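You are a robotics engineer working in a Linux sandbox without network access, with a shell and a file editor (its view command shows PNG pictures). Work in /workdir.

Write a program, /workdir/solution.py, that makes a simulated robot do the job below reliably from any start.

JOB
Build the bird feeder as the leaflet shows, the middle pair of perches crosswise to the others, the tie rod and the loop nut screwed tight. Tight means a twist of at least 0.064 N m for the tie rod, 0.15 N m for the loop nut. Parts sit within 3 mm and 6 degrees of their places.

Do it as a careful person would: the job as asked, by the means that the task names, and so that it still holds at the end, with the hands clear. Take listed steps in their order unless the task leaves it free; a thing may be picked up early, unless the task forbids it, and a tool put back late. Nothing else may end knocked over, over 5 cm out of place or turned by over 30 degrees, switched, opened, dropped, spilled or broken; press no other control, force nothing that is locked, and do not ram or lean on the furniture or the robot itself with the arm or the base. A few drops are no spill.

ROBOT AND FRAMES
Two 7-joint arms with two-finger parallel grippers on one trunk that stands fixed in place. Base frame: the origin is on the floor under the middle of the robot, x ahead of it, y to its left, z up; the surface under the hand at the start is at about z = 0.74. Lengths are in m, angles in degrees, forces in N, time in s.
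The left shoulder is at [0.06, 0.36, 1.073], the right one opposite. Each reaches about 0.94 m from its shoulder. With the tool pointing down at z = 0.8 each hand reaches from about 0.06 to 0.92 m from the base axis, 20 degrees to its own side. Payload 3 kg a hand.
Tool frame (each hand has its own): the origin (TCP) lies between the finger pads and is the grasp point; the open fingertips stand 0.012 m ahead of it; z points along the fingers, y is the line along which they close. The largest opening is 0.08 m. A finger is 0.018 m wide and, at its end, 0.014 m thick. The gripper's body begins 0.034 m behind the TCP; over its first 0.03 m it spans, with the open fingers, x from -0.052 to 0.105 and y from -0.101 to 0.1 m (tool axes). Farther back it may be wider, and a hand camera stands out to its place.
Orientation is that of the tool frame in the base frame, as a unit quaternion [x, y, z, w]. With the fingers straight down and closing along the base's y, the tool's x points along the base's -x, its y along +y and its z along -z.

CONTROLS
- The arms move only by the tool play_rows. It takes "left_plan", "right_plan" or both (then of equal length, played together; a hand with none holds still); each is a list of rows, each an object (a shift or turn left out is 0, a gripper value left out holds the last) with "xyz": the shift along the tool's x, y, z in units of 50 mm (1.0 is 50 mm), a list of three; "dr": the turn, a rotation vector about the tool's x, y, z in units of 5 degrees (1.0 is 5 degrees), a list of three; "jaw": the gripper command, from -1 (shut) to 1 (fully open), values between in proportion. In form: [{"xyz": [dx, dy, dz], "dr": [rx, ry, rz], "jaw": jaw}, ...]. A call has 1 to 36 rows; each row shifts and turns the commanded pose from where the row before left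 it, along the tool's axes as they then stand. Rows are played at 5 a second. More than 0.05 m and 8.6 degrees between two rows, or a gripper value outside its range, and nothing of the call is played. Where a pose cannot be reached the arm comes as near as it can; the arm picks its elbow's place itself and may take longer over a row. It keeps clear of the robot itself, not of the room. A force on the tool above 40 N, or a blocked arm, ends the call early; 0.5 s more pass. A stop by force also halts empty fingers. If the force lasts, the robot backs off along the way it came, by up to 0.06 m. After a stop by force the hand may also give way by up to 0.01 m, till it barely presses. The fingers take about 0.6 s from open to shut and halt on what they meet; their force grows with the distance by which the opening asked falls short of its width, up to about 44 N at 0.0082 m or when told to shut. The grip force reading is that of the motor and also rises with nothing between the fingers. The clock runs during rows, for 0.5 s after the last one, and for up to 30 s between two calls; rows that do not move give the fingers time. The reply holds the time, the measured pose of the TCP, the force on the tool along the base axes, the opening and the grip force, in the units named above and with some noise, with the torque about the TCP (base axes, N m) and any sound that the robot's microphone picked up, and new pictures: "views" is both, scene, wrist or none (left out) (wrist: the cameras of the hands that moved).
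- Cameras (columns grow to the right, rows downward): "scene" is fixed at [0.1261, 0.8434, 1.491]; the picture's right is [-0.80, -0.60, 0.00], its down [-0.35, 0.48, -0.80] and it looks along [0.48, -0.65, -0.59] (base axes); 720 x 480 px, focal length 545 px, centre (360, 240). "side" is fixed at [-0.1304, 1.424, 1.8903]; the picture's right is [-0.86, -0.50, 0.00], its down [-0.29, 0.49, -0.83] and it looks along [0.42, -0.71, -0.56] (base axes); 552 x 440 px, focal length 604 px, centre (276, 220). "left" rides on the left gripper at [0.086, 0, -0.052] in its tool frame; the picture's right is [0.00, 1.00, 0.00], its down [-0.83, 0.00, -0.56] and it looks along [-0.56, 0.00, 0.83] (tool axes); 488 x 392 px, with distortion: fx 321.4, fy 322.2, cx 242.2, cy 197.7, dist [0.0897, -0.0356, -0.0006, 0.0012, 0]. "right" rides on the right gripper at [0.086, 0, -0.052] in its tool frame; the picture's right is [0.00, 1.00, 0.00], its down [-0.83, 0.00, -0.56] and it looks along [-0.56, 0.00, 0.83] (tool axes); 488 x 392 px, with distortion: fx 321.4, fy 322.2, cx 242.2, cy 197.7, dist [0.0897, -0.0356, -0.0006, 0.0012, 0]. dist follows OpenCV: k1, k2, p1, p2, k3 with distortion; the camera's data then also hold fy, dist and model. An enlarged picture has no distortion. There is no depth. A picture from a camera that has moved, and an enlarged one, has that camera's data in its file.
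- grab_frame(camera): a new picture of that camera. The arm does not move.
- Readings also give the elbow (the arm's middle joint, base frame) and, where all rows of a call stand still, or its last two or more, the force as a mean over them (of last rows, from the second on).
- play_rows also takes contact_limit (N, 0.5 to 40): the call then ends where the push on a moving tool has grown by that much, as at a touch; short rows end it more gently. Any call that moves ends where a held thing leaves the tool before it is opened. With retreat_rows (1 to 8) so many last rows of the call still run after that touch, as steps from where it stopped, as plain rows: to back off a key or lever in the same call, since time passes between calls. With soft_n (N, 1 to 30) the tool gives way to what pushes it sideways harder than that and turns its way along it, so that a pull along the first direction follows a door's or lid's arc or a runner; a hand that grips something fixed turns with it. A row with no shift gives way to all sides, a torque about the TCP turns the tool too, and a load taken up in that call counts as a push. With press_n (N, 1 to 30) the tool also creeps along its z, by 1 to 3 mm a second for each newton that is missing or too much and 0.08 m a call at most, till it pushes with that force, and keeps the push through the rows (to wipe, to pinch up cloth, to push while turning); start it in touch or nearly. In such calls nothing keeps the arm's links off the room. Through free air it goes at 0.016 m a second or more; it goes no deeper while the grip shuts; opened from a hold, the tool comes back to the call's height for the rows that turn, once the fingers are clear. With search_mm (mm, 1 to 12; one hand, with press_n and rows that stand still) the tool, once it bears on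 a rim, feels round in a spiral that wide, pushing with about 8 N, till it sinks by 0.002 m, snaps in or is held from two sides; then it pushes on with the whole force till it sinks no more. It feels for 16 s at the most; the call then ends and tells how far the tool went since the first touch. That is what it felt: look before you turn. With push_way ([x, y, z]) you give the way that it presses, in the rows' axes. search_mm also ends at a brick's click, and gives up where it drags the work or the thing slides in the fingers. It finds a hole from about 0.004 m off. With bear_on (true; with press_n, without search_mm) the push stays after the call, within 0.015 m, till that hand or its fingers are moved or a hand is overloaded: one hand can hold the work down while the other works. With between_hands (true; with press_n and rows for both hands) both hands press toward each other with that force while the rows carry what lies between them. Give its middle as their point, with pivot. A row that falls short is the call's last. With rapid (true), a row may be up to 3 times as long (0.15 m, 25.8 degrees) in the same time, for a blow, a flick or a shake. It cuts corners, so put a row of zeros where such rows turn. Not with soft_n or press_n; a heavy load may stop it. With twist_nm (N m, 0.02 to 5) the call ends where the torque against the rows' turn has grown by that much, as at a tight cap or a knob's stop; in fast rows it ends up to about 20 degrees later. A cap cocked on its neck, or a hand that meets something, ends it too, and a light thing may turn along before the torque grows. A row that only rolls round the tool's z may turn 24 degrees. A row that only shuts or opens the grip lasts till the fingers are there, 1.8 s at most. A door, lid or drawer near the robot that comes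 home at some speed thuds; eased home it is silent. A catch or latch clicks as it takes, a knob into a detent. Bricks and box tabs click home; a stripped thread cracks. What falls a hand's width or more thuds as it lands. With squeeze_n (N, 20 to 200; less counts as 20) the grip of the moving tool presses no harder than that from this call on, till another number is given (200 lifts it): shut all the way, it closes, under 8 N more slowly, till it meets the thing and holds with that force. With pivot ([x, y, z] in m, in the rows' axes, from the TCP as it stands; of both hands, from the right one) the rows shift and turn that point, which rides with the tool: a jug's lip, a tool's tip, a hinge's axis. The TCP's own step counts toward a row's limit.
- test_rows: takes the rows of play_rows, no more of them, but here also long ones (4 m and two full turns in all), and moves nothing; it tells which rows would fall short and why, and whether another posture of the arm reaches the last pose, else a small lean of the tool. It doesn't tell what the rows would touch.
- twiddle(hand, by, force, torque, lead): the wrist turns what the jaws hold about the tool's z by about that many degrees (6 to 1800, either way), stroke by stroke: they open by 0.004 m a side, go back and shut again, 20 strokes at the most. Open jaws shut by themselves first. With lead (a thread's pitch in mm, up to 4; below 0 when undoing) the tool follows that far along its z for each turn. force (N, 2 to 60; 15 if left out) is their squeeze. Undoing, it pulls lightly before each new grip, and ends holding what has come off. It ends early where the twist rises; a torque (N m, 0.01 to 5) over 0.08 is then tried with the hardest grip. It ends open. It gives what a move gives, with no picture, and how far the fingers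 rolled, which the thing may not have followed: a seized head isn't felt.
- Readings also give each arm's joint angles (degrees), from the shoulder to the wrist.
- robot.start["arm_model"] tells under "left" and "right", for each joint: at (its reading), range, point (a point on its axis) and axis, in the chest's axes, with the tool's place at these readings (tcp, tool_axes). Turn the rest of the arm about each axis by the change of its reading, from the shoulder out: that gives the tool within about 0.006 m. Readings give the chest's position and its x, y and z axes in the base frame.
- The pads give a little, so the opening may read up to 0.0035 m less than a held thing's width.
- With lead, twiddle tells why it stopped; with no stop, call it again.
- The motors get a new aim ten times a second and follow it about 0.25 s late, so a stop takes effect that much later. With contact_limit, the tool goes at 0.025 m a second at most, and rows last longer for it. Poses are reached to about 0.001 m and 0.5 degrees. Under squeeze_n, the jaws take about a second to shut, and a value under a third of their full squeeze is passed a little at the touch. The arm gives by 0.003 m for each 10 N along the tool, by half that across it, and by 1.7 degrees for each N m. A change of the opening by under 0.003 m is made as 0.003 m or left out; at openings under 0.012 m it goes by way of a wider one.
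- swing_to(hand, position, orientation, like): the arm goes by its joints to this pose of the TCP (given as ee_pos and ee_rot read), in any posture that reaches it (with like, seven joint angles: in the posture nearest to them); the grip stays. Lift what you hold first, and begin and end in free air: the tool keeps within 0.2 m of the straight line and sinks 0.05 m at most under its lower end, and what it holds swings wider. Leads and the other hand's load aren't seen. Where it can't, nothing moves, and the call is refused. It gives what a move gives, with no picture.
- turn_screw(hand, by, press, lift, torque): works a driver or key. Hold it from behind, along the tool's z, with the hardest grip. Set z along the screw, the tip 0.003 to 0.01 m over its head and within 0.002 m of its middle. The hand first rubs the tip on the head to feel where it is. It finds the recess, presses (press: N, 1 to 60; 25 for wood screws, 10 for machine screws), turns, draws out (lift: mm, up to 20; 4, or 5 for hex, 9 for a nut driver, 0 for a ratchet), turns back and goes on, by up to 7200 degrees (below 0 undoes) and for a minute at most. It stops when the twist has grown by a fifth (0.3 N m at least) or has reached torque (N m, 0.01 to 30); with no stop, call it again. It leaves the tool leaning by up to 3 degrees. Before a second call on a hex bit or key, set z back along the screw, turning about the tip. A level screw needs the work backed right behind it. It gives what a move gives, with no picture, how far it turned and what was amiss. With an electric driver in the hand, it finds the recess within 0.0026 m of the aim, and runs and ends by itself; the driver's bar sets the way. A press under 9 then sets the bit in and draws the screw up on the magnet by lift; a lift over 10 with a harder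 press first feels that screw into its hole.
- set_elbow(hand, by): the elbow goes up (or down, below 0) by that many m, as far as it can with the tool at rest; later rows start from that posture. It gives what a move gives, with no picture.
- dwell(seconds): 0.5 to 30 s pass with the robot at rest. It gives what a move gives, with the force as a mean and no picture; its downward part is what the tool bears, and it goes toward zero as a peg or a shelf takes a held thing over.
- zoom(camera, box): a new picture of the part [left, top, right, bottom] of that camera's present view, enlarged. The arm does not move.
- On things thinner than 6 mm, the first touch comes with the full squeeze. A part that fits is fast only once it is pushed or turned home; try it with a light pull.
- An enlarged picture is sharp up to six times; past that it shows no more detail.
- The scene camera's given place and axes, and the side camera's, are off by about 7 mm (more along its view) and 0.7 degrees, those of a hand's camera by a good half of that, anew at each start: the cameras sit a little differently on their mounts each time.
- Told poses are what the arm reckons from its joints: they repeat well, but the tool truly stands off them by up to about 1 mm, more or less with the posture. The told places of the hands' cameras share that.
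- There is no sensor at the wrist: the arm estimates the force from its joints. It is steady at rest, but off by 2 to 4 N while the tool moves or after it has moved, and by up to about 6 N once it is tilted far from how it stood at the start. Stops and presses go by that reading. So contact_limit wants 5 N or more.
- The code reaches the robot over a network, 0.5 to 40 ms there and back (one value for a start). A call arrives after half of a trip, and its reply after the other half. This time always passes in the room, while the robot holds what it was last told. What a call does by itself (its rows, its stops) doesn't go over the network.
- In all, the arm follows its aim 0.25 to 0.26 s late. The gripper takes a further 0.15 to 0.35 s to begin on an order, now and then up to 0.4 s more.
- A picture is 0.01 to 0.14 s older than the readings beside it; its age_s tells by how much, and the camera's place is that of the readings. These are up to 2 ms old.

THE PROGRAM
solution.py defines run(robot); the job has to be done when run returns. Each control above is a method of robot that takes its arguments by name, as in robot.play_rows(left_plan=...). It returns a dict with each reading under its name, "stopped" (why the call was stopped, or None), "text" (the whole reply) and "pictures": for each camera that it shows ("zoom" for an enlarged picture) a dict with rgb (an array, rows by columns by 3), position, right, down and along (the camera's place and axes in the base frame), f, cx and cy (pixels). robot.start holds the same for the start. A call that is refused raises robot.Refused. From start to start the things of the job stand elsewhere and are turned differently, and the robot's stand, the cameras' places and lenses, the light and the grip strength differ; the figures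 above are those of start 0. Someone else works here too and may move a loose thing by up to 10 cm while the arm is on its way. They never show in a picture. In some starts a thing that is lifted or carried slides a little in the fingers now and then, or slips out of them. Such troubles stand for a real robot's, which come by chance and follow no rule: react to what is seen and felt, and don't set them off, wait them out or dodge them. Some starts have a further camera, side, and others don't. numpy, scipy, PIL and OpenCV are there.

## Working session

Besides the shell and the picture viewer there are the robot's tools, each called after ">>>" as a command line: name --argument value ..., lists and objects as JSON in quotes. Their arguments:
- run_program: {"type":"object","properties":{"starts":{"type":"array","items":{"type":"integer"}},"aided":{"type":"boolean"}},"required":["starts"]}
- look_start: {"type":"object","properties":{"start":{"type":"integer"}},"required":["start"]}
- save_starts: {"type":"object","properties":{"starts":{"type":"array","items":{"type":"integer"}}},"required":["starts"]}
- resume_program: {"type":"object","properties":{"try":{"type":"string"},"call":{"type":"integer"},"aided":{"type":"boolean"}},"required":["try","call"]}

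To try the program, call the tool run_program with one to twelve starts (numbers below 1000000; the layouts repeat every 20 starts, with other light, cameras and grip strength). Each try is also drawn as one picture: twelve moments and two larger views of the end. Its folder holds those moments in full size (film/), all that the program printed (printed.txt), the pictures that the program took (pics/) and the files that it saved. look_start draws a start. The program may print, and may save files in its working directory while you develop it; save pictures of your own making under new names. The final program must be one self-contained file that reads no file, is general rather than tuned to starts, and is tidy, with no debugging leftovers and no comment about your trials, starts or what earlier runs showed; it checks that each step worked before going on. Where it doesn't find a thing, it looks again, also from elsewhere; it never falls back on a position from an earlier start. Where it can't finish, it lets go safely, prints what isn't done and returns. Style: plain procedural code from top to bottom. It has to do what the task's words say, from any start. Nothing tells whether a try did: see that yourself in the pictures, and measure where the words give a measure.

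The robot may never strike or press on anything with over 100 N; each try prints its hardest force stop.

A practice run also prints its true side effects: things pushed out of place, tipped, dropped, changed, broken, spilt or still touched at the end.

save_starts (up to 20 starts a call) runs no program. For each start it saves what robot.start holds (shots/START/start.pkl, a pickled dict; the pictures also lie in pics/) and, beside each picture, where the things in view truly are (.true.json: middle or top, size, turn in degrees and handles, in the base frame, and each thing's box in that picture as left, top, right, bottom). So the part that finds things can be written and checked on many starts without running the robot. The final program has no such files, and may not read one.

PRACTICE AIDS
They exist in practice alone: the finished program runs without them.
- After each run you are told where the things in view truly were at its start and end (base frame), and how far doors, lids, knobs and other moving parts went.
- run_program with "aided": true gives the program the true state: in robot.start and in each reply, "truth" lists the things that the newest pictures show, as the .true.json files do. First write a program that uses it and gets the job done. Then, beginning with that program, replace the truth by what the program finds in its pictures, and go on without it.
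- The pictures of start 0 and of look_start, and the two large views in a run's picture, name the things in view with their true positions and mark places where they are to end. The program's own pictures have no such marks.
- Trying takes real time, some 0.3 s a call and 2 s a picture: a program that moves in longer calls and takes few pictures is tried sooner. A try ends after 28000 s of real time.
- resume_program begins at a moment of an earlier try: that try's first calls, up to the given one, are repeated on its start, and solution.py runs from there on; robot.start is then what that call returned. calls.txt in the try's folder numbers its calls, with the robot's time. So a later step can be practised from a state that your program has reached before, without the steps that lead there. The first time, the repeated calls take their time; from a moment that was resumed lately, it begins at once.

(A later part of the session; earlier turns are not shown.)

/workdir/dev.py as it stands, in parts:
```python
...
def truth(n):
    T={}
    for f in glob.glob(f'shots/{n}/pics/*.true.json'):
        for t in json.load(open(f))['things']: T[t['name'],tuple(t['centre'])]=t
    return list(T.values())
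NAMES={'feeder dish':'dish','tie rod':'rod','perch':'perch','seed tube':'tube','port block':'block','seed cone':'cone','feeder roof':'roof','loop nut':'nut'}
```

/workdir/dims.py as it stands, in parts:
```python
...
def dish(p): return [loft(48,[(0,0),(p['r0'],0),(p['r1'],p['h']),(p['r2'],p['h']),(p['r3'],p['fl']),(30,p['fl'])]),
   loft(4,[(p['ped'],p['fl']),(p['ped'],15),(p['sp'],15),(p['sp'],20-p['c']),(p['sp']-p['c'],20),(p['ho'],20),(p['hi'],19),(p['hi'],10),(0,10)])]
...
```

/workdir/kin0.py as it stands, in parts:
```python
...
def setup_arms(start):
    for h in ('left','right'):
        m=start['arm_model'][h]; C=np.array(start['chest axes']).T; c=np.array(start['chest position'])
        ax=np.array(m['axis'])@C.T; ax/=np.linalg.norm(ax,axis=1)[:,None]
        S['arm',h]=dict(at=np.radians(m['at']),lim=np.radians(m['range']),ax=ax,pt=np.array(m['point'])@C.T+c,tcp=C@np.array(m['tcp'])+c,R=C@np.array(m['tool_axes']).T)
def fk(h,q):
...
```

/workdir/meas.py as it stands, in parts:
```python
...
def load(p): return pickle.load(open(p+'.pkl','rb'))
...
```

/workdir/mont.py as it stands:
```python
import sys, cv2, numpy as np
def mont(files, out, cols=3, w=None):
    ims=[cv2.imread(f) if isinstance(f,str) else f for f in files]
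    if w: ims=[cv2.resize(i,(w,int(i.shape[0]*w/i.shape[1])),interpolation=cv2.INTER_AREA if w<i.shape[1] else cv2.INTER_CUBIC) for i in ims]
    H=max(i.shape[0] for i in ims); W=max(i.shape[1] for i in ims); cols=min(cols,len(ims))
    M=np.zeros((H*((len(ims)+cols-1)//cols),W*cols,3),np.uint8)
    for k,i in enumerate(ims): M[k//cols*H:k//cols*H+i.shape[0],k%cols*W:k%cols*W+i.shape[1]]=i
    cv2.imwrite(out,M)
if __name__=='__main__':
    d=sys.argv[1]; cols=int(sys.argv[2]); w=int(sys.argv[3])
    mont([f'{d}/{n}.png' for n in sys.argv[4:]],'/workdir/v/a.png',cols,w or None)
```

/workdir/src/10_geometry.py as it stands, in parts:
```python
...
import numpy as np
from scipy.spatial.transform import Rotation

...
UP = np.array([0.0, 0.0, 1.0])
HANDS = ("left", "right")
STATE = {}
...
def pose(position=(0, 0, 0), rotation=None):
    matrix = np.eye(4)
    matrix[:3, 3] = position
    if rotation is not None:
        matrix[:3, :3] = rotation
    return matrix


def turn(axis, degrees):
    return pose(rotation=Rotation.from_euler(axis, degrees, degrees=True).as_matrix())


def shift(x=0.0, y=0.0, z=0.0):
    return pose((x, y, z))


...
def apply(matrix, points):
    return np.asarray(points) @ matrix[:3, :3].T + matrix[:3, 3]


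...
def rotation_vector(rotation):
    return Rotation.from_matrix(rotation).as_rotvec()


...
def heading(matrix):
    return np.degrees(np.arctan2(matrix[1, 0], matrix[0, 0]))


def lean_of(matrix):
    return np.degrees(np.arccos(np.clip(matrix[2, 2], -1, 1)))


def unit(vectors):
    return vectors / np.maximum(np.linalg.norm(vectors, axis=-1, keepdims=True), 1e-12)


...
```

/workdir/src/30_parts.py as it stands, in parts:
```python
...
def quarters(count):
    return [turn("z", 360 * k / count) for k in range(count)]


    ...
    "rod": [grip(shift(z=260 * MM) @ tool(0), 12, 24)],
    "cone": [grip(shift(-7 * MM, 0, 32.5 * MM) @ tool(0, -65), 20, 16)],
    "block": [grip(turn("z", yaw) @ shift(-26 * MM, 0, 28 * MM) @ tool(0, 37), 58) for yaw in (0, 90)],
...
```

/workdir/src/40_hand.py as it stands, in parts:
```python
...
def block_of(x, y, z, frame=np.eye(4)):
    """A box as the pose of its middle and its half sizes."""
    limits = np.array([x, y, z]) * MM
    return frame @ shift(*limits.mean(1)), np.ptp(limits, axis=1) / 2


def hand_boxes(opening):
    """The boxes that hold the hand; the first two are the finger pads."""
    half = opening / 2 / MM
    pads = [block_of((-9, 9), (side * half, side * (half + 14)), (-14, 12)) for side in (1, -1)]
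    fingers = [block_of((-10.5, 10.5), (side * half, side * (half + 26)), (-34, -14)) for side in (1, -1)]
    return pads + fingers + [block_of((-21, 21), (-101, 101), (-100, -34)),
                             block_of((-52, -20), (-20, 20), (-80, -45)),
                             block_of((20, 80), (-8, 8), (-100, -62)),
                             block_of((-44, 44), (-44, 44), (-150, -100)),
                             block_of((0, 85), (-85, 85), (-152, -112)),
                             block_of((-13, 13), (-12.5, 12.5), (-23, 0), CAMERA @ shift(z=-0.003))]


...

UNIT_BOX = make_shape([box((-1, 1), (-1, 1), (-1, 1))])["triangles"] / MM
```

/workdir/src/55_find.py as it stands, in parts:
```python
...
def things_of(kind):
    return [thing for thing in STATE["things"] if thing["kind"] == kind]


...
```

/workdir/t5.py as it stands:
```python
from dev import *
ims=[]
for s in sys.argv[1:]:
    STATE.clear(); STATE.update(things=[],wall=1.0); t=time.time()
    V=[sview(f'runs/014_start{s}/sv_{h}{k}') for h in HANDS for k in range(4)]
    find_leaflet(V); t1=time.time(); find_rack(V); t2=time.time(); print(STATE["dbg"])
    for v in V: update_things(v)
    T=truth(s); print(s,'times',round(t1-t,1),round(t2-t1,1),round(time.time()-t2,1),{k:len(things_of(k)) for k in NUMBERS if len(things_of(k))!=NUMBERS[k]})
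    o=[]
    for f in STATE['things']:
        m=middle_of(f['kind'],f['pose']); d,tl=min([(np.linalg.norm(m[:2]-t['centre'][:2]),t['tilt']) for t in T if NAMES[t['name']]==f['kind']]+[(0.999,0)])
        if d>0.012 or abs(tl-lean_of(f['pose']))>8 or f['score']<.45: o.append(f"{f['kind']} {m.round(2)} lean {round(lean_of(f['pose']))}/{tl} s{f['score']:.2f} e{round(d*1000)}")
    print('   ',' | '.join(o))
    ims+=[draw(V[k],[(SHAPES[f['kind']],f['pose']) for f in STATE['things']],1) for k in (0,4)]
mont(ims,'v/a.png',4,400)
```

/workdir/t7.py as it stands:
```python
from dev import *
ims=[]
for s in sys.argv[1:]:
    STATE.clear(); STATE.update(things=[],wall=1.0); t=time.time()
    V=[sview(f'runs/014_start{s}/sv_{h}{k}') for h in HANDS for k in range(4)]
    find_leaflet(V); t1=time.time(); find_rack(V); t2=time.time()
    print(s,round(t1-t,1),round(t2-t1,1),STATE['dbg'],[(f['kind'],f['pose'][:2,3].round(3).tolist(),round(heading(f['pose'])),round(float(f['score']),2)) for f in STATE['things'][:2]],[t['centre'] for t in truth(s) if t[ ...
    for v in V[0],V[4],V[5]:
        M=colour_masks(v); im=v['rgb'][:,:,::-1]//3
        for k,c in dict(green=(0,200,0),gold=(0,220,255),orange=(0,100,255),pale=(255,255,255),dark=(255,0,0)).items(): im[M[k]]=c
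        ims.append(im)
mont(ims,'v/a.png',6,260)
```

View /workdir/v/a.png

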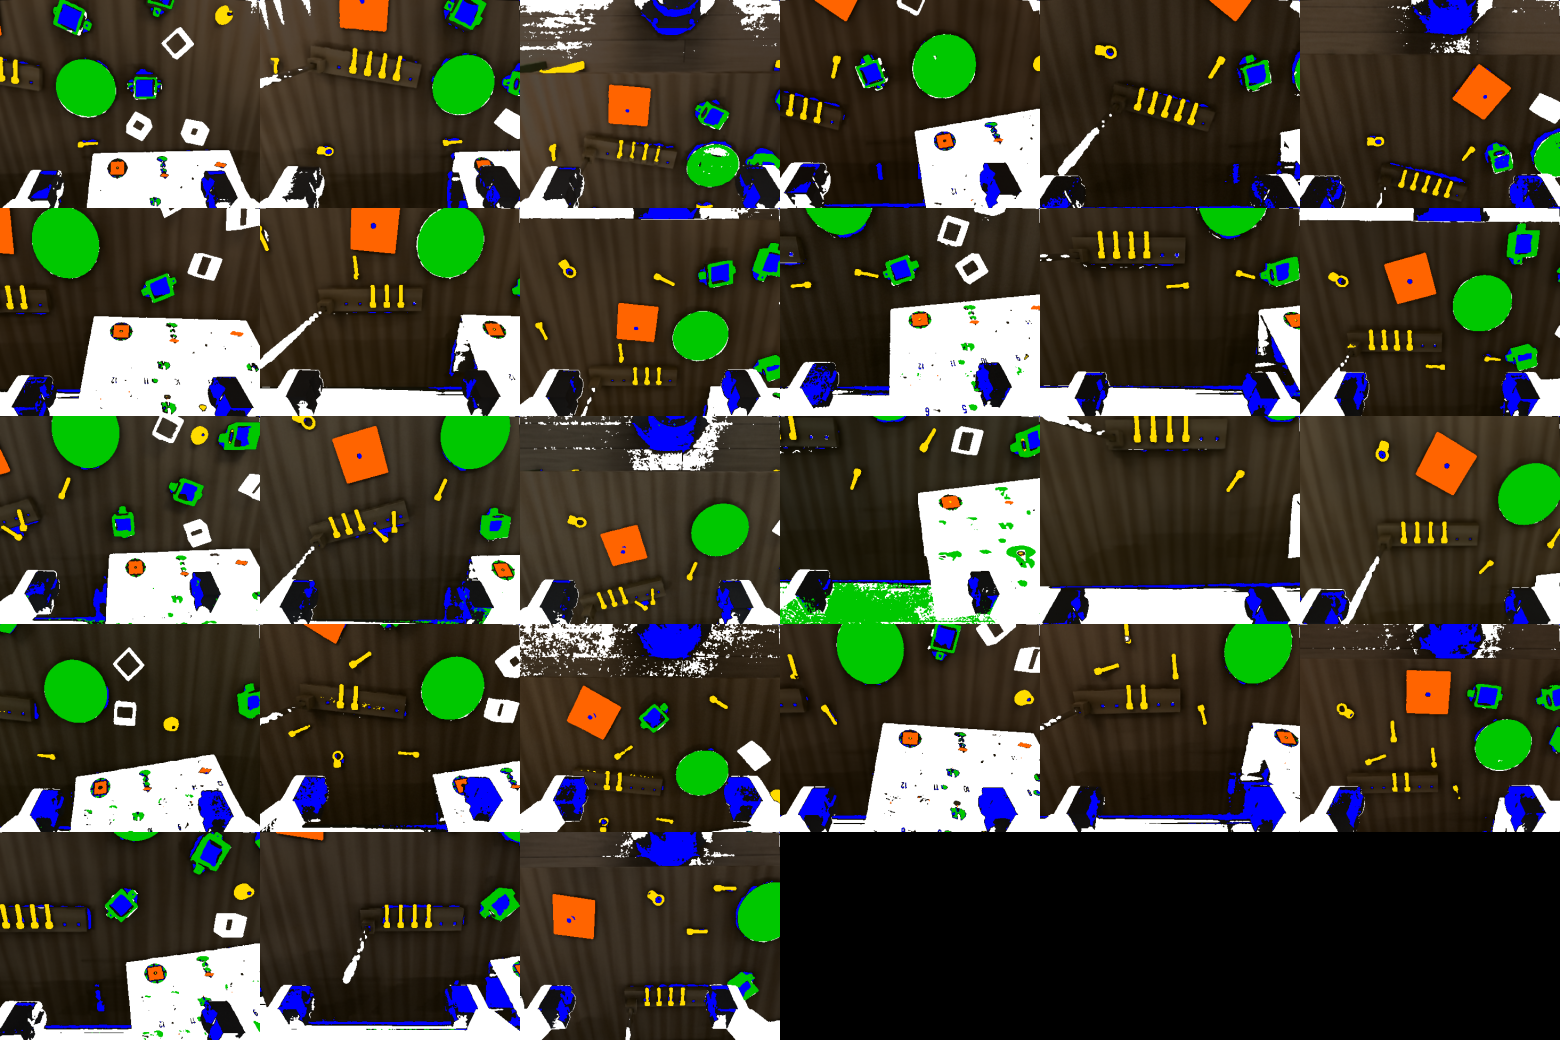

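```bash
cd /workdir
python3 - <<'E'
s=open('src/40_hand.py').read()
s=s.replace('block_of((-9, 9), (side * half, side * (half + 14)), (-14, 12))','block_of((-7.5, 7.5), (side * half, side * (half + 14)), (-14, 11))')
s=s.replace('''UNIT_BOX = make''','''def box_points(boxes):
    """Points on the faces of some boxes."""
    points = []
    for place, half in boxes:
        grid = np.stack(np.meshgrid(*(np.linspace(-1, 1, 2 + int(size / 0.004)) for size in half)), -1).reshape(-1, 3)
        points.append(apply(place, grid[np.abs(grid).max(1) == 1] * half))
    return np.concatenate(points)


def part_box(kind, place):
    corners = SHAPES[kind]["corners"]
    return place @ shift(*SHAPES[kind]["middle"]), np.ptp(corners, axis=0) / 2


UNIT_BOX = make''')
open('src/40_hand.py','w').write(s)
E
cat > src/42_arms.py <<'E'
# ---------------------------------------------------------------- the arms' kinematics and their room to move

FAR = 0.025         # clearances are counted up to this
RANDOM = np.random.default_rng(0)
BALL = unit(RANDOM.normal(size=(70, 3)))


def set_up_arms(start):
    chest = pose(start["chest position"], Rotation.from_matrix(np.array(start["chest axes"]).T).as_matrix())
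    for hand in HANDS:
        model = start["arm_model"][hand]
        limits = np.radians(model["range"]) + np.radians([5, -5])
        limits[5, 0] = max(limits[5, 0], 0.0)
        STATE["arm", hand] = {
            "at": np.radians(model["at"]), "limits": limits, "points": apply(chest, model["point"]),
            "axes": unit(np.array(model["axis"]) @ chest[:3, :3].T),
            "tool": chest @ pose(model["tcp"], Rotation.from_matrix(np.array(model["tool_axes"]).T).as_matrix())}


def chain(hand, postures):
    """For each posture the tool's pose, and each joint's axis and a point on it."""
    arm = STATE["arm", hand]
    frames = np.tile(np.eye(4), (len(postures), 1, 1))
    axes, points = np.zeros((2, len(postures), 7, 3))
    for k, (axis, point) in enumerate(zip(arm["axes"], arm["points"])):
        axes[:, k], points[:, k] = frames[:, :3, :3] @ axis, frames[:, :3, :3] @ point + frames[:, :3, 3]
        angle, cross = (postures[:, k] - arm["at"][k])[:, None, None], np.cross(np.eye(3), axis)
        step = np.tile(np.eye(4), (len(postures), 1, 1))
        step[:, :3, :3] += np.sin(angle) * cross + (1 - np.cos(angle)) * (cross @ cross)
        step[:, :3, 3] = point - step[:, :3, :3] @ point
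        frames = frames @ step
    return frames @ arm["tool"], axes, points


def strain(hand, postures):
    """How near each joint is to the ends of its range, from -1 to 1."""
    limits = STATE["arm", hand]["limits"]
    return (postures - limits.mean(1)) / (np.ptp(limits, axis=1) / 2)


def awkwardness(hand, postures):
    relative = strain(hand, postures)
    return np.sum(relative ** 6, -1) + 0.6 * relative[..., 2] ** 2 + 0.6 * relative[..., 0] ** 2


def solve(hand, targets, seeds, easing=0):
    """Postures near the seeds that reach the targets, eased away from the joints' ends, and which of them do."""
    postures, limits = np.array(seeds), STATE["arm", hand]["limits"]
    for count in range(easing + 14):
        tools, axes, points = chain(hand, postures)
        error = np.hstack([targets[:, :3, 3] - tools[:, :3, 3],
                           0.3 * rotation_vector(targets[:, :3, :3] @ tools[:, :3, :3].transpose(0, 2, 1))])
        reached = np.abs(error).max(1) < 2e-4
        if count >= easing and reached.all():
            break
        motion = np.concatenate([np.cross(axes, tools[:, None, :3, 3] - points), 0.3 * axes], 2)
        relative = strain(hand, postures)
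        pull = -(0.5 * relative ** 5 + [0.1, 0, 0.1, 0, 0.03, 0, 0] * relative) * (count < easing)
        free = motion * np.where(np.abs(relative) > 0.999, 0.1, 1.0)[..., None]
        wanted = error - np.einsum("nji,nj->ni", motion, pull)
        step = pull + (free @ np.linalg.solve(motion.transpose(0, 2, 1) @ free + 1e-4 * np.eye(6), wanted[..., None]))[..., 0]
        step *= np.minimum(1, 0.5 / np.maximum(np.abs(step).max(1, keepdims=True), 1e-9))
        postures = np.clip(postures + step, *limits.T)
    return postures, reached


def arm_balls(hand, postures):
    """The middles and radii of balls that hold the arm's links."""
    _, axes, points = chain(hand, postures)
    wrist, forearm, across, flange = points[:, 4], axes[:, 4], axes[:, 5], axes[:, 6]
    middles = [(points[:, 1] + points[:, 2]) / 2, points[:, 2], points[:, 3], points[:, 6] + 0.06 * flange,
               points[:, 6] + 0.12 * flange, wrist + 0.06 * across, wrist - 0.06 * across,
               wrist + 0.11 * forearm + 0.05 * across, wrist + 0.11 * forearm - 0.05 * across,
               *(wrist + length * forearm for length in (0, 0.2, 0.28, 0.36))]
    return np.stack(middles, 1), np.array([0.08, 0.08, 0.08, 0.05, 0.05] + [0.06] * 5 + [0.07] * 3)


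def cloud_of(things):
    return np.concatenate([np.zeros((1, 3))] + [apply(t["pose"], SHAPES[t["kind"]]["cloud"]) for t in things])


def arm_cloud(hand, posture, opening):
    middles, radii = arm_balls(hand, posture[None])
    return np.concatenate([(middles[0, :, None] + radii[:, None, None] * BALL).reshape(-1, 3),
                           apply(chain(hand, posture[None])[0][0], box_points(hand_boxes(opening)))])


def surroundings(*without, extra=None):
    """A search tree of the points on all the things but these and the held ones."""
    things = [t for t in STATE["things"] if not t.get("hand") and not any(t is other for other in without)]
    return cKDTree(cloud_of(things) if extra is None else np.concatenate([cloud_of(things), extra]))


def hand_room(tools, boxes, tree, floor=TABLE):
    """For each pose of the tool, how far its boxes stay from the table, the wall and the tree's points."""
    room = np.full(len(tools), FAR)
    for place, half in boxes:
        frames = tools @ place
        extent = np.abs(frames[:, :3, :3]) @ half
        room = np.minimum.reduce([room, frames[:, 2, 3] - extent[:, 2] - floor,
                                  STATE["wall"] - frames[:, 0, 3] - extent[:, 0]])
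    for place, half in boxes:
        frames, reach = tools @ place, np.linalg.norm(half) + FAR
        near = (room > 0) & np.isfinite(tree.query(frames[:, :3, 3], distance_upper_bound=reach)[0])
        for k in np.flatnonzero(near):
            points = tree.data[tree.query_ball_point(frames[k, :3, 3], reach + 1e-6, return_sorted=False)]
            outside = np.maximum(np.abs((points - frames[k, :3, 3]) @ frames[k, :3, :3]) - half, 0)
            room[k] = min(room[k], np.sqrt(np.einsum("ij,ij->i", outside, outside).min()))
    return room


def arm_room(hand, postures, tree):
    """For each posture, how far the arm's links stay from the table, the wall, the trunk and the tree's points."""
    middles, radii = arm_balls(hand, postures)
    trunk = np.linalg.norm(np.maximum(np.abs(middles[..., :2]) - (0.11, 0.17), 0), axis=-1)
    nearest = tree.query(middles, distance_upper_bound=radii.max() + FAR)[0]
    room = np.minimum.reduce([nearest, trunk, middles[..., 2] - TABLE, STATE["wall"] - middles[..., 0]]) - radii
    return np.minimum(room.min(1), FAR)


def reach_paths(hand, paths, tree):
    """For each path of tool poses the arm's best first posture for going along it, and a cost (inf: no way)."""
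    paths = np.array(paths)
    arm = STATE["arm", hand]
    seeds = np.radians([(0, 0, 0, 110, 0, 80, -45), (0, 0, 0, 110, 0, 80, 70), (0, 0, 0, 110, 0, 80, -160),
                        (0, 10, 50, 110, -70, 80, -45), (0, 10, -50, 110, 70, 80, -45),
                        (0, 10, 40, 110, 90, 70, -120), (0, 10, -40, 110, -90, 70, 30)])
    targets = np.repeat(paths, len(seeds), axis=0)
    postures = np.tile(seeds, (len(paths), 1))
    wrist = targets[:, -1, :3, 3] - 0.2 * targets[:, -1, :3, 2] - arm["points"][0]
    postures[:, 0] = -np.arctan2(wrist[:, 1], wrist[:, 0]) - 0.7 * postures[:, 2]
    costs = np.where(np.linalg.norm(wrist, axis=1) < 0.82, 0.0, np.inf)
    for k in reversed(range(paths.shape[1])):
        live = np.flatnonzero(np.isfinite(costs))
        if len(live):
            postures[live], reached = solve(hand, targets[live, k], postures[live], 26 * (k == paths.shape[1] - 1))
            room = arm_room(hand, postures[live], tree)
            cost = awkwardness(hand, postures[live]) + (1 - room / FAR)
            costs[live] = np.maximum(costs[live], np.where(reached & (room > 0), cost, np.inf))
    best = np.arange(len(paths)) * len(seeds) + costs.reshape(len(paths), -1).argmin(1)
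    return postures[best], costs[best]


def workable(hand, paths, boxes, tree, margin=0.003, most=60):
    """The paths along which the hand keeps a margin and the arm can go, as (cost, number, first posture)."""
    paths = np.array(paths)
    room = np.full(len(paths), FAR)
    for k in reversed(range(paths.shape[1])):
        live = room >= margin
        room[live] = np.minimum(room[live], hand_room(paths[live, k], boxes, tree))
    numbers = np.flatnonzero(room >= margin)
    if len(numbers) > most:
        numbers = numbers[np.linspace(0, len(numbers) - 1, most).astype(int)]
    if not len(numbers):
        return []
    postures, costs = reach_paths(hand, paths[numbers], tree)
    costs += 0.004 / (room[numbers] + 0.001)
    return [(costs[k], numbers[k], postures[k]) for k in np.argsort(costs) if np.isfinite(costs[k])]


def swing_is_clear(hand, first, last, boxes, tree):
    """Whether the straight way by the joints keeps clear, or at least as clear as its ends are."""
    shares = np.linspace(0, 1, 6 + int(np.abs(last - first).max() / 0.035))
    postures = first + shares[:, None] * (last - first)
    tools = chain(hand, postures)[0]
    line = tools[0, :3, 3] + shares[:, None] * (tools[-1, :3, 3] - tools[0, :3, 3])
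    if (np.linalg.norm(tools[:, :3, 3] - line, axis=1).max() > 0.17
            or tools[:, 2, 3].min() < tools[[0, -1], 2, 3].min() - 0.04):
        return False
    gone = np.cumsum(np.r_[0, np.linalg.norm(np.diff(tools[:, :3, 3], axis=0), axis=1)])
    for measure, wanted in ((lambda: arm_room(hand, postures, tree), 0.01), (lambda: hand_room(tools, boxes, tree), 0.02)):
        room = measure()
        least = np.minimum(room[0] + 0.15 * gone, room[-1] + 0.15 * (gone[-1] - gone)) - 0.001
        if np.any(room < np.minimum(least, wanted)):
            return False
    return True


def find_route(hand, first, last, boxes, tree):
    """The postures of a clear route of few swings from one posture to another, or None."""
    if swing_is_clear(hand, first, last, boxes, tree):
        return [last]
    nodes, verdicts = [first, last], {(0, 1): False}
    for count in (0, 10, 24):
        ends = np.array([first, last, (first + last) / 2])
        tools = chain(hand, ends)[0]
        home = unit((STATE["arm", hand]["points"][0] - tools[:, :3, 3]) * (1, 1, 0))
        picks = [(k, rise * UP + back * home[k]) for k in range(3)
                 for rise, back in ((0.08, 0), (0.2, 0), (0.33, 0), (0.1, 0.12), (0.28, 0.12))]
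        if count:
            picks = [(k % 3, RANDOM.uniform((-0.2, -0.2, 0), (0.1, 0.2, 0.4))) for k in range(count)]
        postures, reached = solve(hand, np.array([shift(*offset) @ tools[k] for k, offset in picks]),
                                  [ends[k] for k, _ in picks], 5)
        if count:
            postures, reached = np.vstack([postures, STATE["home", hand]]), np.append(reached, True)
        reached &= (arm_room(hand, postures, tree) > 0.01) & (hand_room(chain(hand, postures)[0], boxes, tree) > 0.015)
        nodes += list(postures[reached])
        lengths = np.abs(np.array(nodes)[:, None] - np.array(nodes)).max(2) + 0.8
        for _ in range(60):
            for pair, clear in verdicts.items():
                if not clear:
                    lengths[pair] = lengths[pair[::-1]] = 0
            before = dijkstra(lengths, indices=1, return_predecessors=True)[1]
            if before[0] < 0:
                break
            route = [0]
            while route[-1] != 1:
                route.append(before[route[-1]])
            for a, b in zip(route, route[1:]):
                pair = (min(a, b), max(a, b))
                if pair not in verdicts:
                    verdicts[pair] = swing_is_clear(hand, nodes[a], nodes[b], boxes, tree)
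                if not verdicts[pair]:
                    break
            else:
                return [nodes[k] for k in route[1:]]
    return None


E
sed -i 's/^import heapq\n//; s/^from scipy.spatial.transform import Rotation/from scipy.sparse.csgraph import dijkstra\nfrom scipy.spatial import cKDTree\nfrom scipy.spatial.transform import Rotation/' src/10_geometry.py && sed -i '/^import heapq$/,+1d' src/10_geometry.py
cat >> dev.py <<'E'
def true_thing(t):
    k=NAMES[t['name']]; R=turn('z',t['yaw'])@(turn('x',180) if t['tilt']>150 else turn('y',t['tilt']) if k=='perch' else np.eye(4))
    return dict(kind=k,pose=shift(*t['centre'])@R@shift(*-SHAPES[k]['middle']),score=1.0)
def true_world(n):
    STATE.clear(); st=pickle.load(open(f'shots/{n}/start.pkl','rb')); set_up_arms(st)
    STATE['things']=[true_thing(t) for t in truth(n)]; rod=things_of('rod')[0]; rod['standing']=True
    yaw=[heading(p['pose']) for p in things_of('perch') if lean_of(p['pose'])<3]; yaw=np.degrees(np.angle(np.sum(np.exp(1j*np.radians(yaw)))))-90
    STATE['things'].append(dict(kind='rack',fixed=True,pose=shift(*rod['pose'][:2,3],TABLE)@turn('z',yaw)))
    x=max(max(t['pose'][0,3] for t in STATE['things'] if t['pose'][1,3]>0.05)+0.06,rod['pose'][0,3]+0.08)
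    STATE['things'].append(dict(kind='leaflet',fixed=True,pose=shift(x,0.3,TABLE))); STATE['wall']=x+0.25
    return st
E
cat > t8.py <<'E'
from dev import *
for n in map(int,sys.argv[1:]):
    true_world(n); t=time.time(); dish=things_of('dish')[0]; dish['pose']=dish['pose']@turn('z',-round(heading(dish['pose'])/90)*90); D=dish['pose']
    rod=things_of('rod')[0]; rod['pose']=D@shift(z=ROD_FOOT); out=[]
    tree=surroundings()
    def test(kind,goals,gi=0,top=None):
        r=[]
        for hand in HANDS:
            g=FITTING[kind][gi]; paths=[[shift(z=z)@G@g['pose'] for z in np.linspace(top(G) if top else .04,0,4)] for G in goals]
            w={k:c for c,k,_ in workable(hand,paths,hand_boxes(g['opening']),tree if kind not in('rod','nut','roof') else surroundings(rod),0.001)}
            r.append(hand[0].upper()+''.join((str(min(9,int(w[k]*3))) if k in w else '-') for k in range(len(goals))))
        return kind+' '+' '.join(r)
    top=lambda G: TABLE+ROD_TOP+0.015-G[2,3]
    Q=quarters(4)
    out.append(test('rod',[rod['pose']]))
    out.append(test('cone',[D@shift(z=.02)@q for q in quarters(8)],top=top))
    out.append(test('block',[D@shift(z=.015)@q for q in Q],top=top))
    out.append(test('perch',[D@q@shift(.038,0,.027) for q in Q]))
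    out.append(test('perch',[D@q@shift(.038,0,.183) for q in Q]))
    out.append(test('tube',[D@shift(z=.048)@q for q in Q],top=top))
    print(n,D[:2,3].round(2),round(heading(D)),' | '.join(out),round(time.time()-t,1))
E
python3 t8.py $(seq 0 19)
```

```text
0 [0.6  0.03] -7 rod L0 R0 | cone L-------- R-------- | block L5--- R---- | perch L-23- R---- | perch L212- R---- | tube L5--2 R---- 0.4
1 [ 0.61 -0.05] 17 rod L0 R0 | cone L-------- R-------- | block L---2 R---- | perch L-2-- R---- | perch L1125 R---- | tube L---2 R---- 0.4
2 [0.66 0.05] -10 rod L0 R0 | cone L-------- R-------- | block L4--- R---- | perch L-12- R---- | perch L-12- R---- | tube L4--1 R---- 0.3
3 [ 0.47 -0.  ] -11 rod L0 R0 | cone L-------- R-------- | block L6--3 R---- | perch L-26- R---- | perch L1134 R---- | tube L6633 R---- 0.3
4 [ 0.44 -0.05] -6 rod L0 R0 | cone L-------- R-------- | block L8-44 R---- | perch L-37- R---- | perch L1243 R---- | tube L7633 R---- 0.3
5 [0.52 0.08] 2 rod L0 R0 | cone L-------- R-------- | block L--57 R---- | perch L-27- R---- | perch L1234 R---- | tube L6633 R---- 0.3
6 [0.61 0.25] 1 rod L0 R- | cone L-------- R-------- | block L5--2 R---- | perch L-23- R---- | perch L213- R---- | tube L5-42 R---- 0.3
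7 [0.42 0.07] 25 rod L0 R0 | cone L-------- R-------- | block L--45 R---- | perch L-3-- R---- | perch L1363 R---- | tube L-335 R---- 0.3
8 [0.54 0.01] -4 rod L0 R0 | cone L-------- R-------- | block L--53 R---- | perch L-24- R---- | perch L1124 R---- | tube L6-32 R---- 0.3
9 [0.44 0.  ] 5 rod L0 R0 | cone L-------- R-------- | block L--43 R---- | perch L-2-- R---- | perch L1243 R---- | tube L9433 R---- 0.3
10 [0.49 0.06] -2 rod L0 R0 | cone L-------- R-------- | block L6-46 R---- | perch L-47- R---- | perch L1234 R---- | tube L6533 R---- 0.3
11 [0.39 0.12] -7 rod L1 R0 | cone L-------- R-------- | block L964- R---- | perch L--7- R---- | perch L2354 R---- | tube L9624 R---- 0.4
12 [0.41 0.01] 3 rod L0 R0 | cone L-------- R-------- | block L--44 R---- | perch L-2-- R---- | perch L1253 R---- | tube L9434 R---- 0.3
13 [ 0.51 -0.05] -10 rod L0 R0 | cone L-------- R-------- | block L5-53 R---- | perch L-24- R---- | perch L1124 R---- | tube L5-32 R---- 0.3
14 [0.41 0.11] 0 rod L0 R0 | cone L-------- R-------- | block L--4- R---- | perch L--9- R---- | perch L2254 R---- | tube L9534 R---- 0.3
15 [0.61 0.02] -4 rod L0 R0 | cone L-------- R-------- | block L5--3 R---- | perch L-23- R---- | perch L212- R---- | tube L5--2 R---- 0.4
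16 [0.62 0.1 ] -2 rod L0 R0 | cone L-------- R-------- | block L---2 R---- | perch L-23- R---- | perch L212- R---- | tube L5--2 R---- 0.3
17 [ 0.42 -0.11] 3 rod L0 R0 | cone L-------- R-------- | block L--43 R---- | perch L-2-- R---- | perch L12-3 R---- | tube L-633 R---- 0.3
18 [0.51 0.07] 3 rod L0 R0 | cone L-------- R-------- | block L7-5- R---- | perch L-28- R---- | perch L1234 R---- | tube L6633 R---- 0.3
19 [0.4  0.18] 5 rod L1 R1 | cone L-------- R-------- | block L-635 R---- | perch L7-9- R---- | perch L23-5 R---- | tube L-625 R---- 0.4
```

```bash
cd /workdir && cat > t9.py <<'E'
from dev import *
true_world(0)
for h in HANDS: a=STATE['arm',h]; print(np.degrees(a['limits']).round().tolist(), a['axes'].round(2).tolist())
rod=dict(kind='rod',pose=np.eye(4)@shift(z=TABLE-.008))
for kind in FITTING:
  for g in FITTING[kind]:
    base={'perch':shift(.038,0,.012)}.get(kind,np.eye(4))
    T=shift(z=TABLE)@base@g['pose']
    print(kind,'rod',[round(1000*hand_room(T[None],[b],cKDTree(cloud_of([rod])),0)[0],1) for b in hand_boxes(g['opening'])],'table',round(1000*hand_room((RESTS[kind][0]@g['pose'])[None],hand_boxes(g['opening']),cKDTree(np.zeros((1,3))))[0],1),'self',round(1000*hand_room(g['pose'][None],hand_boxes(g['opening']),cKDTree(SHAPES[kind]['cloud']),-1)[0],1))
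print([(k,len(s['cloud'])) for k,s in SHAPES.items()])
p,h=hand_boxes(0.08)[-1]; print(apply(p,np.array([[0,a,b] for a in(-1,1) for b in(-1,1)])*h))
E
python3 t9.py
```

```text
[[-159.0, 159.0], [-94.0, 94.0], [-159.0, 159.0], [11.0, 169.0], [-159.0, 159.0], [0.0, 174.0], [-204.0, 114.0]] [[0.0, 0.0, -1.0], [0.2, 0.98, 0.0], [0.16, -0.03, -0.99], [0.32, 0.95, 0.02], [-0.89, 0.29, 0.35], [0.31, 0.95, 0.0], [0.0, -0.0, 1.0]]
[[-159.0, 159.0], [-94.0, 94.0], [-159.0, 159.0], [11.0, 169.0], [-159.0, 159.0], [0.0, 174.0], [-204.0, 114.0]] [[0.0, 0.0, 1.0], [-0.2, 0.98, 0.0], [0.0, 0.0, 1.0], [-0.28, 0.96, 0.0], [0.92, 0.27, -0.29], [-0.28, 0.96, -0.0], [0.0, -0.0, -1.0]]
rod rod [np.float64(12.1), np.float64(12.1), np.float64(14.1), np.float64(14.1), np.float64(14.0), np.float64(25.0), np.float64(25.0), np.float64(25.0), np.float64(25.0), np.float64(25.0)] table -46.1 self 6.0
cone rod [np.float64(12.1), np.float64(12.1), np.float64(12.1), np.float64(12.4), np.float64(9.1), np.float64(25.0), np.float64(9.6), np.float64(25.0), np.float64(25.0), np.float64(0.0)] table 4.4 self 8.0
block rod [np.float64(25.0), np.float64(25.0), np.float64(25.0), np.float64(25.0), np.float64(23.8), np.float64(5.7), np.float64(25.0), np.float64(25.0), np.float64(25.0), np.float64(25.0)] table 6.9 self 7.0
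block rod [np.float64(25.0), np.float64(25.0), np.float64(25.0), np.float64(25.0), np.float64(23.8), np.float64(5.7), np.float64(25.0), np.float64(25.0), np.float64(25.0), np.float64(25.0)] table 6.9 self 7.0
perch rod [np.float64(25.0), np.float64(25.0), np.float64(25.0), np.float64(25.0), np.float64(25.0), np.float64(6.2), np.float64(25.0), np.float64(25.0), np.float64(25.0), np.float64(25.0)] table 8.8 self 4.5
tube rod [np.float64(25.0), np.float64(25.0), np.float64(25.0), np.float64(25.0), np.float64(21.9), np.float64(5.4), np.float64(25.0), np.float64(25.0), np.float64(25.0), np.float64(25.0)] table 10.4 self 7.0
roof rod [np.float64(12.6), np.float64(12.6), np.float64(12.6), np.float64(12.6), np.float64(0.0), np.float64(14.1), np.float64(14.1), np.float64(0.0), np.float64(0.0), np.float64(25.0)] table 25.0 self 5.3
roof rod [np.float64(12.6), np.float64(12.6), np.float64(12.6), np.float64(12.6), np.float64(0.0), np.float64(14.1), np.float64(14.1), np.float64(0.0), np.float64(0.0), np.float64(25.0)] table 25.0 self 3.9
nut rod [np.float64(3.9), np.float64(3.9), np.float64(3.9), np.float64(3.9), np.float64(0.0), np.float64(14.1), np.float64(14.1), np.float64(0.0), np.float64(0.0), np.float64(25.0)] table 21.0 self 3.1
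[('dish', 2942), ('rod', 586), ('cone', 288), ('block', 1276), ('perch', 187), ('tube', 647), ('roof', 2018), ('nut', 235), ('rack', 3622), ('leaflet', 11603)]
[[ 0.1109 -0.     -0.0666]
 [ 0.098  -0.     -0.0475]
 [ 0.0902  0.     -0.0805]
 [ 0.0773  0.     -0.0615]]
```

```bash
cd /workdir && sed -i 's/shift(-7 \* MM, 0, 32.5 \* MM)/shift(7 * MM, 0, 32.5 * MM)/' src/30_parts.py && sed -i 's/block_of((-13, 13), (-12.5, 12.5), (-23, 0), CAMERA @ shift(z=-0.003))/block_of((-13, 13), (-12.5, 12.5), (-27, -4), CAMERA)/' src/40_hand.py && sed -i 's/postures\[:, 0\] = -np.arctan2(wrist\[:, 1\], wrist\[:, 0\]) - 0.7/postures[:, 0] = arm["axes"][0, 2] * np.arctan2(wrist[:, 1], wrist[:, 0]) - 0.7/' src/42_arms.py && python3 t8.py $(seq 0 19)
```

```text
0 [0.6  0.03] -7 rod L0 R0 | cone L--34433- R-------- | block L5--- R---- | perch L-23- R---- | perch L212- R---- | tube L5--2 R---- 0.4
1 [ 0.61 -0.05] 17 rod L0 R0 | cone L-33-34-- R-------- | block L---2 R---- | perch L-2-- R---- | perch L1125 R---- | tube L---2 R---- 0.4
2 [0.66 0.05] -10 rod L0 R0 | cone L--33533- R-------- | block L4--- R---- | perch L-12- R---- | perch L-12- R---- | tube L4--1 R---- 0.4
3 [ 0.47 -0.  ] -11 rod L0 R0 | cone L32364-3- R-------- | block L6--3 R---- | perch L-26- R---- | perch L1134 R---- | tube L6633 R---- 0.4
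4 [ 0.44 -0.05] -6 rod L0 R0 | cone L3-3---4- R-------- | block L8-44 R---- | perch L-27- R---- | perch L1243 R---- | tube L7633 R---- 0.4
5 [0.52 0.08] 2 rod L0 R0 | cone L323-333- R-------- | block L--57 R---- | perch L-27- R---- | perch L1234 R---- | tube L6633 R---- 0.4
6 [0.61 0.25] 1 rod L0 R- | cone L-333-324 R-------- | block L5--2 R---- | perch L-23- R---- | perch L213- R---- | tube L5-42 R---- 0.4
7 [0.42 0.07] 25 rod L0 R0 | cone L2355-432 R-------- | block L--45 R---- | perch L-3-- R---- | perch L1363 R---- | tube L-335 R---- 0.4
8 [0.54 0.01] -4 rod L0 R0 | cone L-33-333- R-------- | block L--53 R---- | perch L-24- R---- | perch L1124 R---- | tube L6-32 R---- 0.4
9 [0.44 0.  ] 5 rod L0 R0 | cone L233---4- R-------- | block L--43 R---- | perch L-2-- R---- | perch L1243 R---- | tube L9433 R---- 0.4
10 [0.49 0.06] -2 rod L0 R0 | cone L323-453- R-------- | block L6-4- R---- | perch L-47- R---- | perch L1234 R---- | tube L6533 R---- 0.4
11 [0.39 0.12] -7 rod L1 R0 | cone L424-7-42 R-------- | block L964- R---- | perch L--7- R---- | perch L2354 R---- | tube L9624 R---- 0.4
12 [0.41 0.01] 3 rod L0 R0 | cone L233---4- R-------- | block L--44 R---- | perch L-2-- R---- | perch L1253 R---- | tube L9434 R---- 0.4
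13 [ 0.51 -0.05] -10 rod L0 R0 | cone L-33-355- R-------- | block L5-53 R---- | perch L-24- R---- | perch L1124 R---- | tube L5-32 R---- 0.4
14 [0.41 0.11] 0 rod L0 R0 | cone L224-6-23 R-------- | block L--4- R---- | perch L--9- R---- | perch L2254 R---- | tube L9534 R---- 0.4
15 [0.61 0.02] -4 rod L0 R0 | cone L-43-433- R-------- | block L5--3 R---- | perch L-23- R---- | perch L212- R---- | tube L5--2 R---- 0.4
16 [0.62 0.1 ] -2 rod L0 R0 | cone L--34433- R-------- | block L---2 R---- | perch L-23- R---- | perch L212- R---- | tube L5--2 R---- 0.4
17 [ 0.42 -0.11] 3 rod L0 R0 | cone L334----- R-------- | block L--43 R---- | perch L-2-- R---- | perch L12-3 R---- | tube L-633 R---- 0.4
18 [0.51 0.07] 3 rod L0 R0 | cone L323-333- R-------- | block L7-5- R---- | perch L-28- R---- | perch L1234 R---- | tube L6633 R---- 0.4
19 [0.4  0.18] 5 rod L1 R1 | cone L224---22 R-------- | block L-635 R---- | perch L7-9- R---- | perch L23-5 R---- | tube L-625 R---- 0.5
```

```bash
cd /workdir && python3 - <<'E'
s=open('src/42_arms.py').read()
s=s.replace('''    _, axes, points = chain(hand, postures)
    wrist, forearm, across, flange = points[:, 4], axes[:, 4], axes[:, 5], axes[:, 6]
''','''    tools, axes, points = chain(hand, postures)
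    wrist, across, flange = points[:, 4], axes[:, 5], -tools[:, :3, 2]
    forearm = axes[:, 4] * np.sign(np.sum(axes[:, 4] * (points[:, 3] - wrist), 1, keepdims=True))
''')
open('src/42_arms.py','w').write(s)
E
python3 t8.py $(seq 0 19)
```

```text
0 [0.6  0.03] -7 rod L0 R0 | cone L--34433- R---33-33 | block L5--- R62-- | perch L-23- R--32 | perch L212- R1421 | tube L5--2 R62-- 0.5
1 [ 0.61 -0.05] 17 rod L0 R0 | cone L-33-34-- R--33-333 | block L---2 R42-- | perch L-2-- R--31 | perch L1125 R2-21 | tube L---2 R42-- 0.5
2 [0.66 0.05] -10 rod L0 R0 | cone L--33533- R---33-33 | block L4--- R4--- | perch L-12- R--22 | perch L-12- R--21 | tube L4--1 R52-- 0.4
3 [ 0.47 -0.  ] -11 rod L0 R0 | cone L32364-3- R3-44--33 | block L6--3 R-3-- | perch L-26- R---2 | perch L1134 R1332 | tube L6633 R-335 0.5
4 [ 0.44 -0.05] -6 rod L0 R0 | cone L3-3---4- R2-3-6-32 | block L8-44 R944- | perch L-27- R---2 | perch L1243 R1332 | tube L7633 R9434 0.5
5 [0.52 0.08] 2 rod L0 R0 | cone L323-333- R---54-33 | block L--57 R-35- | perch L-27- R--42 | perch L1234 R1421 | tube L6633 R624- 0.5
6 [0.61 0.25] 1 rod L0 R- | cone L-333-324 R------3- | block L5--2 R6--- | perch L-23- R--32 | perch L213- R--21 | tube L5-42 R52-- 0.4
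7 [0.42 0.07] 25 rod L0 R0 | cone L2355-432 R6---6-33 | block L--45 R535- | perch L-3-- R--42 | perch L1363 R2541 | tube L-335 R533- 0.5
8 [0.54 0.01] -4 rod L0 R0 | cone L-33-333- R4-433-33 | block L--53 R-35- | perch L-24- R--42 | perch L1124 R1421 | tube L6-32 R833- 0.5
9 [0.44 0.  ] 5 rod L0 R0 | cone L233---4- R3-3-6-32 | block L--43 R734- | perch L-2-- R---2 | perch L1243 R1342 | tube L9433 R7435 0.5
10 [0.49 0.06] -2 rod L0 R0 | cone L323-453- R3--55-33 | block L6-4- R834- | perch L-47- R---2 | perch L1234 R1322 | tube L6533 R733- 0.5
11 [0.39 0.12] -7 rod L1 R1 | cone L424-7-42 R4------3 | block L964- R-33- | perch L--7- R---2 | perch L2354 R13-4 | tube L9624 R-325 0.5
12 [0.41 0.01] 3 rod L0 R0 | cone L233---4- R3-4---32 | block L--44 R834- | perch L-2-- R---2 | perch L1253 R1352 | tube L9434 R8434 0.5
13 [ 0.51 -0.05] -10 rod L0 R0 | cone L-33-355- R3-333-32 | block L5-53 R835- | perch L-24- R---2 | perch L1124 R1322 | tube L5-32 R9335 0.5
14 [0.41 0.11] 0 rod L0 R0 | cone L224-6-23 R3-----43 | block L--4- R-34- | perch L--9- R---2 | perch L2254 R13-2 | tube L9534 R-336 0.5
15 [0.61 0.02] -4 rod L0 R0 | cone L-43-433- R----3-33 | block L5--3 R52-- | perch L-23- R--32 | perch L212- R1521 | tube L5--2 R52-- 0.5
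16 [0.62 0.1 ] -2 rod L0 R0 | cone L--34433- R---53-3- | block L---2 R-2-- | perch L-23- R--22 | perch L212- R--21 | tube L5--2 R52-- 0.4
17 [ 0.42 -0.11] 3 rod L0 R0 | cone L334----- R232-5-32 | block L--43 R854- | perch L-2-- R--75 | perch L12-3 R2442 | tube L-633 R8435 0.5
18 [0.51 0.07] 3 rod L0 R0 | cone L323-333- R---54-33 | block L7-5- R635- | perch L-28- R--42 | perch L1234 R1421 | tube L6633 R623- 0.5
19 [0.4  0.18] 5 rod L1 R1 | cone L224---22 R------43 | block L-635 R-34- | perch L7-9- R---2 | perch L23-5 R13-2 | tube L-625 R-33- 0.5
```

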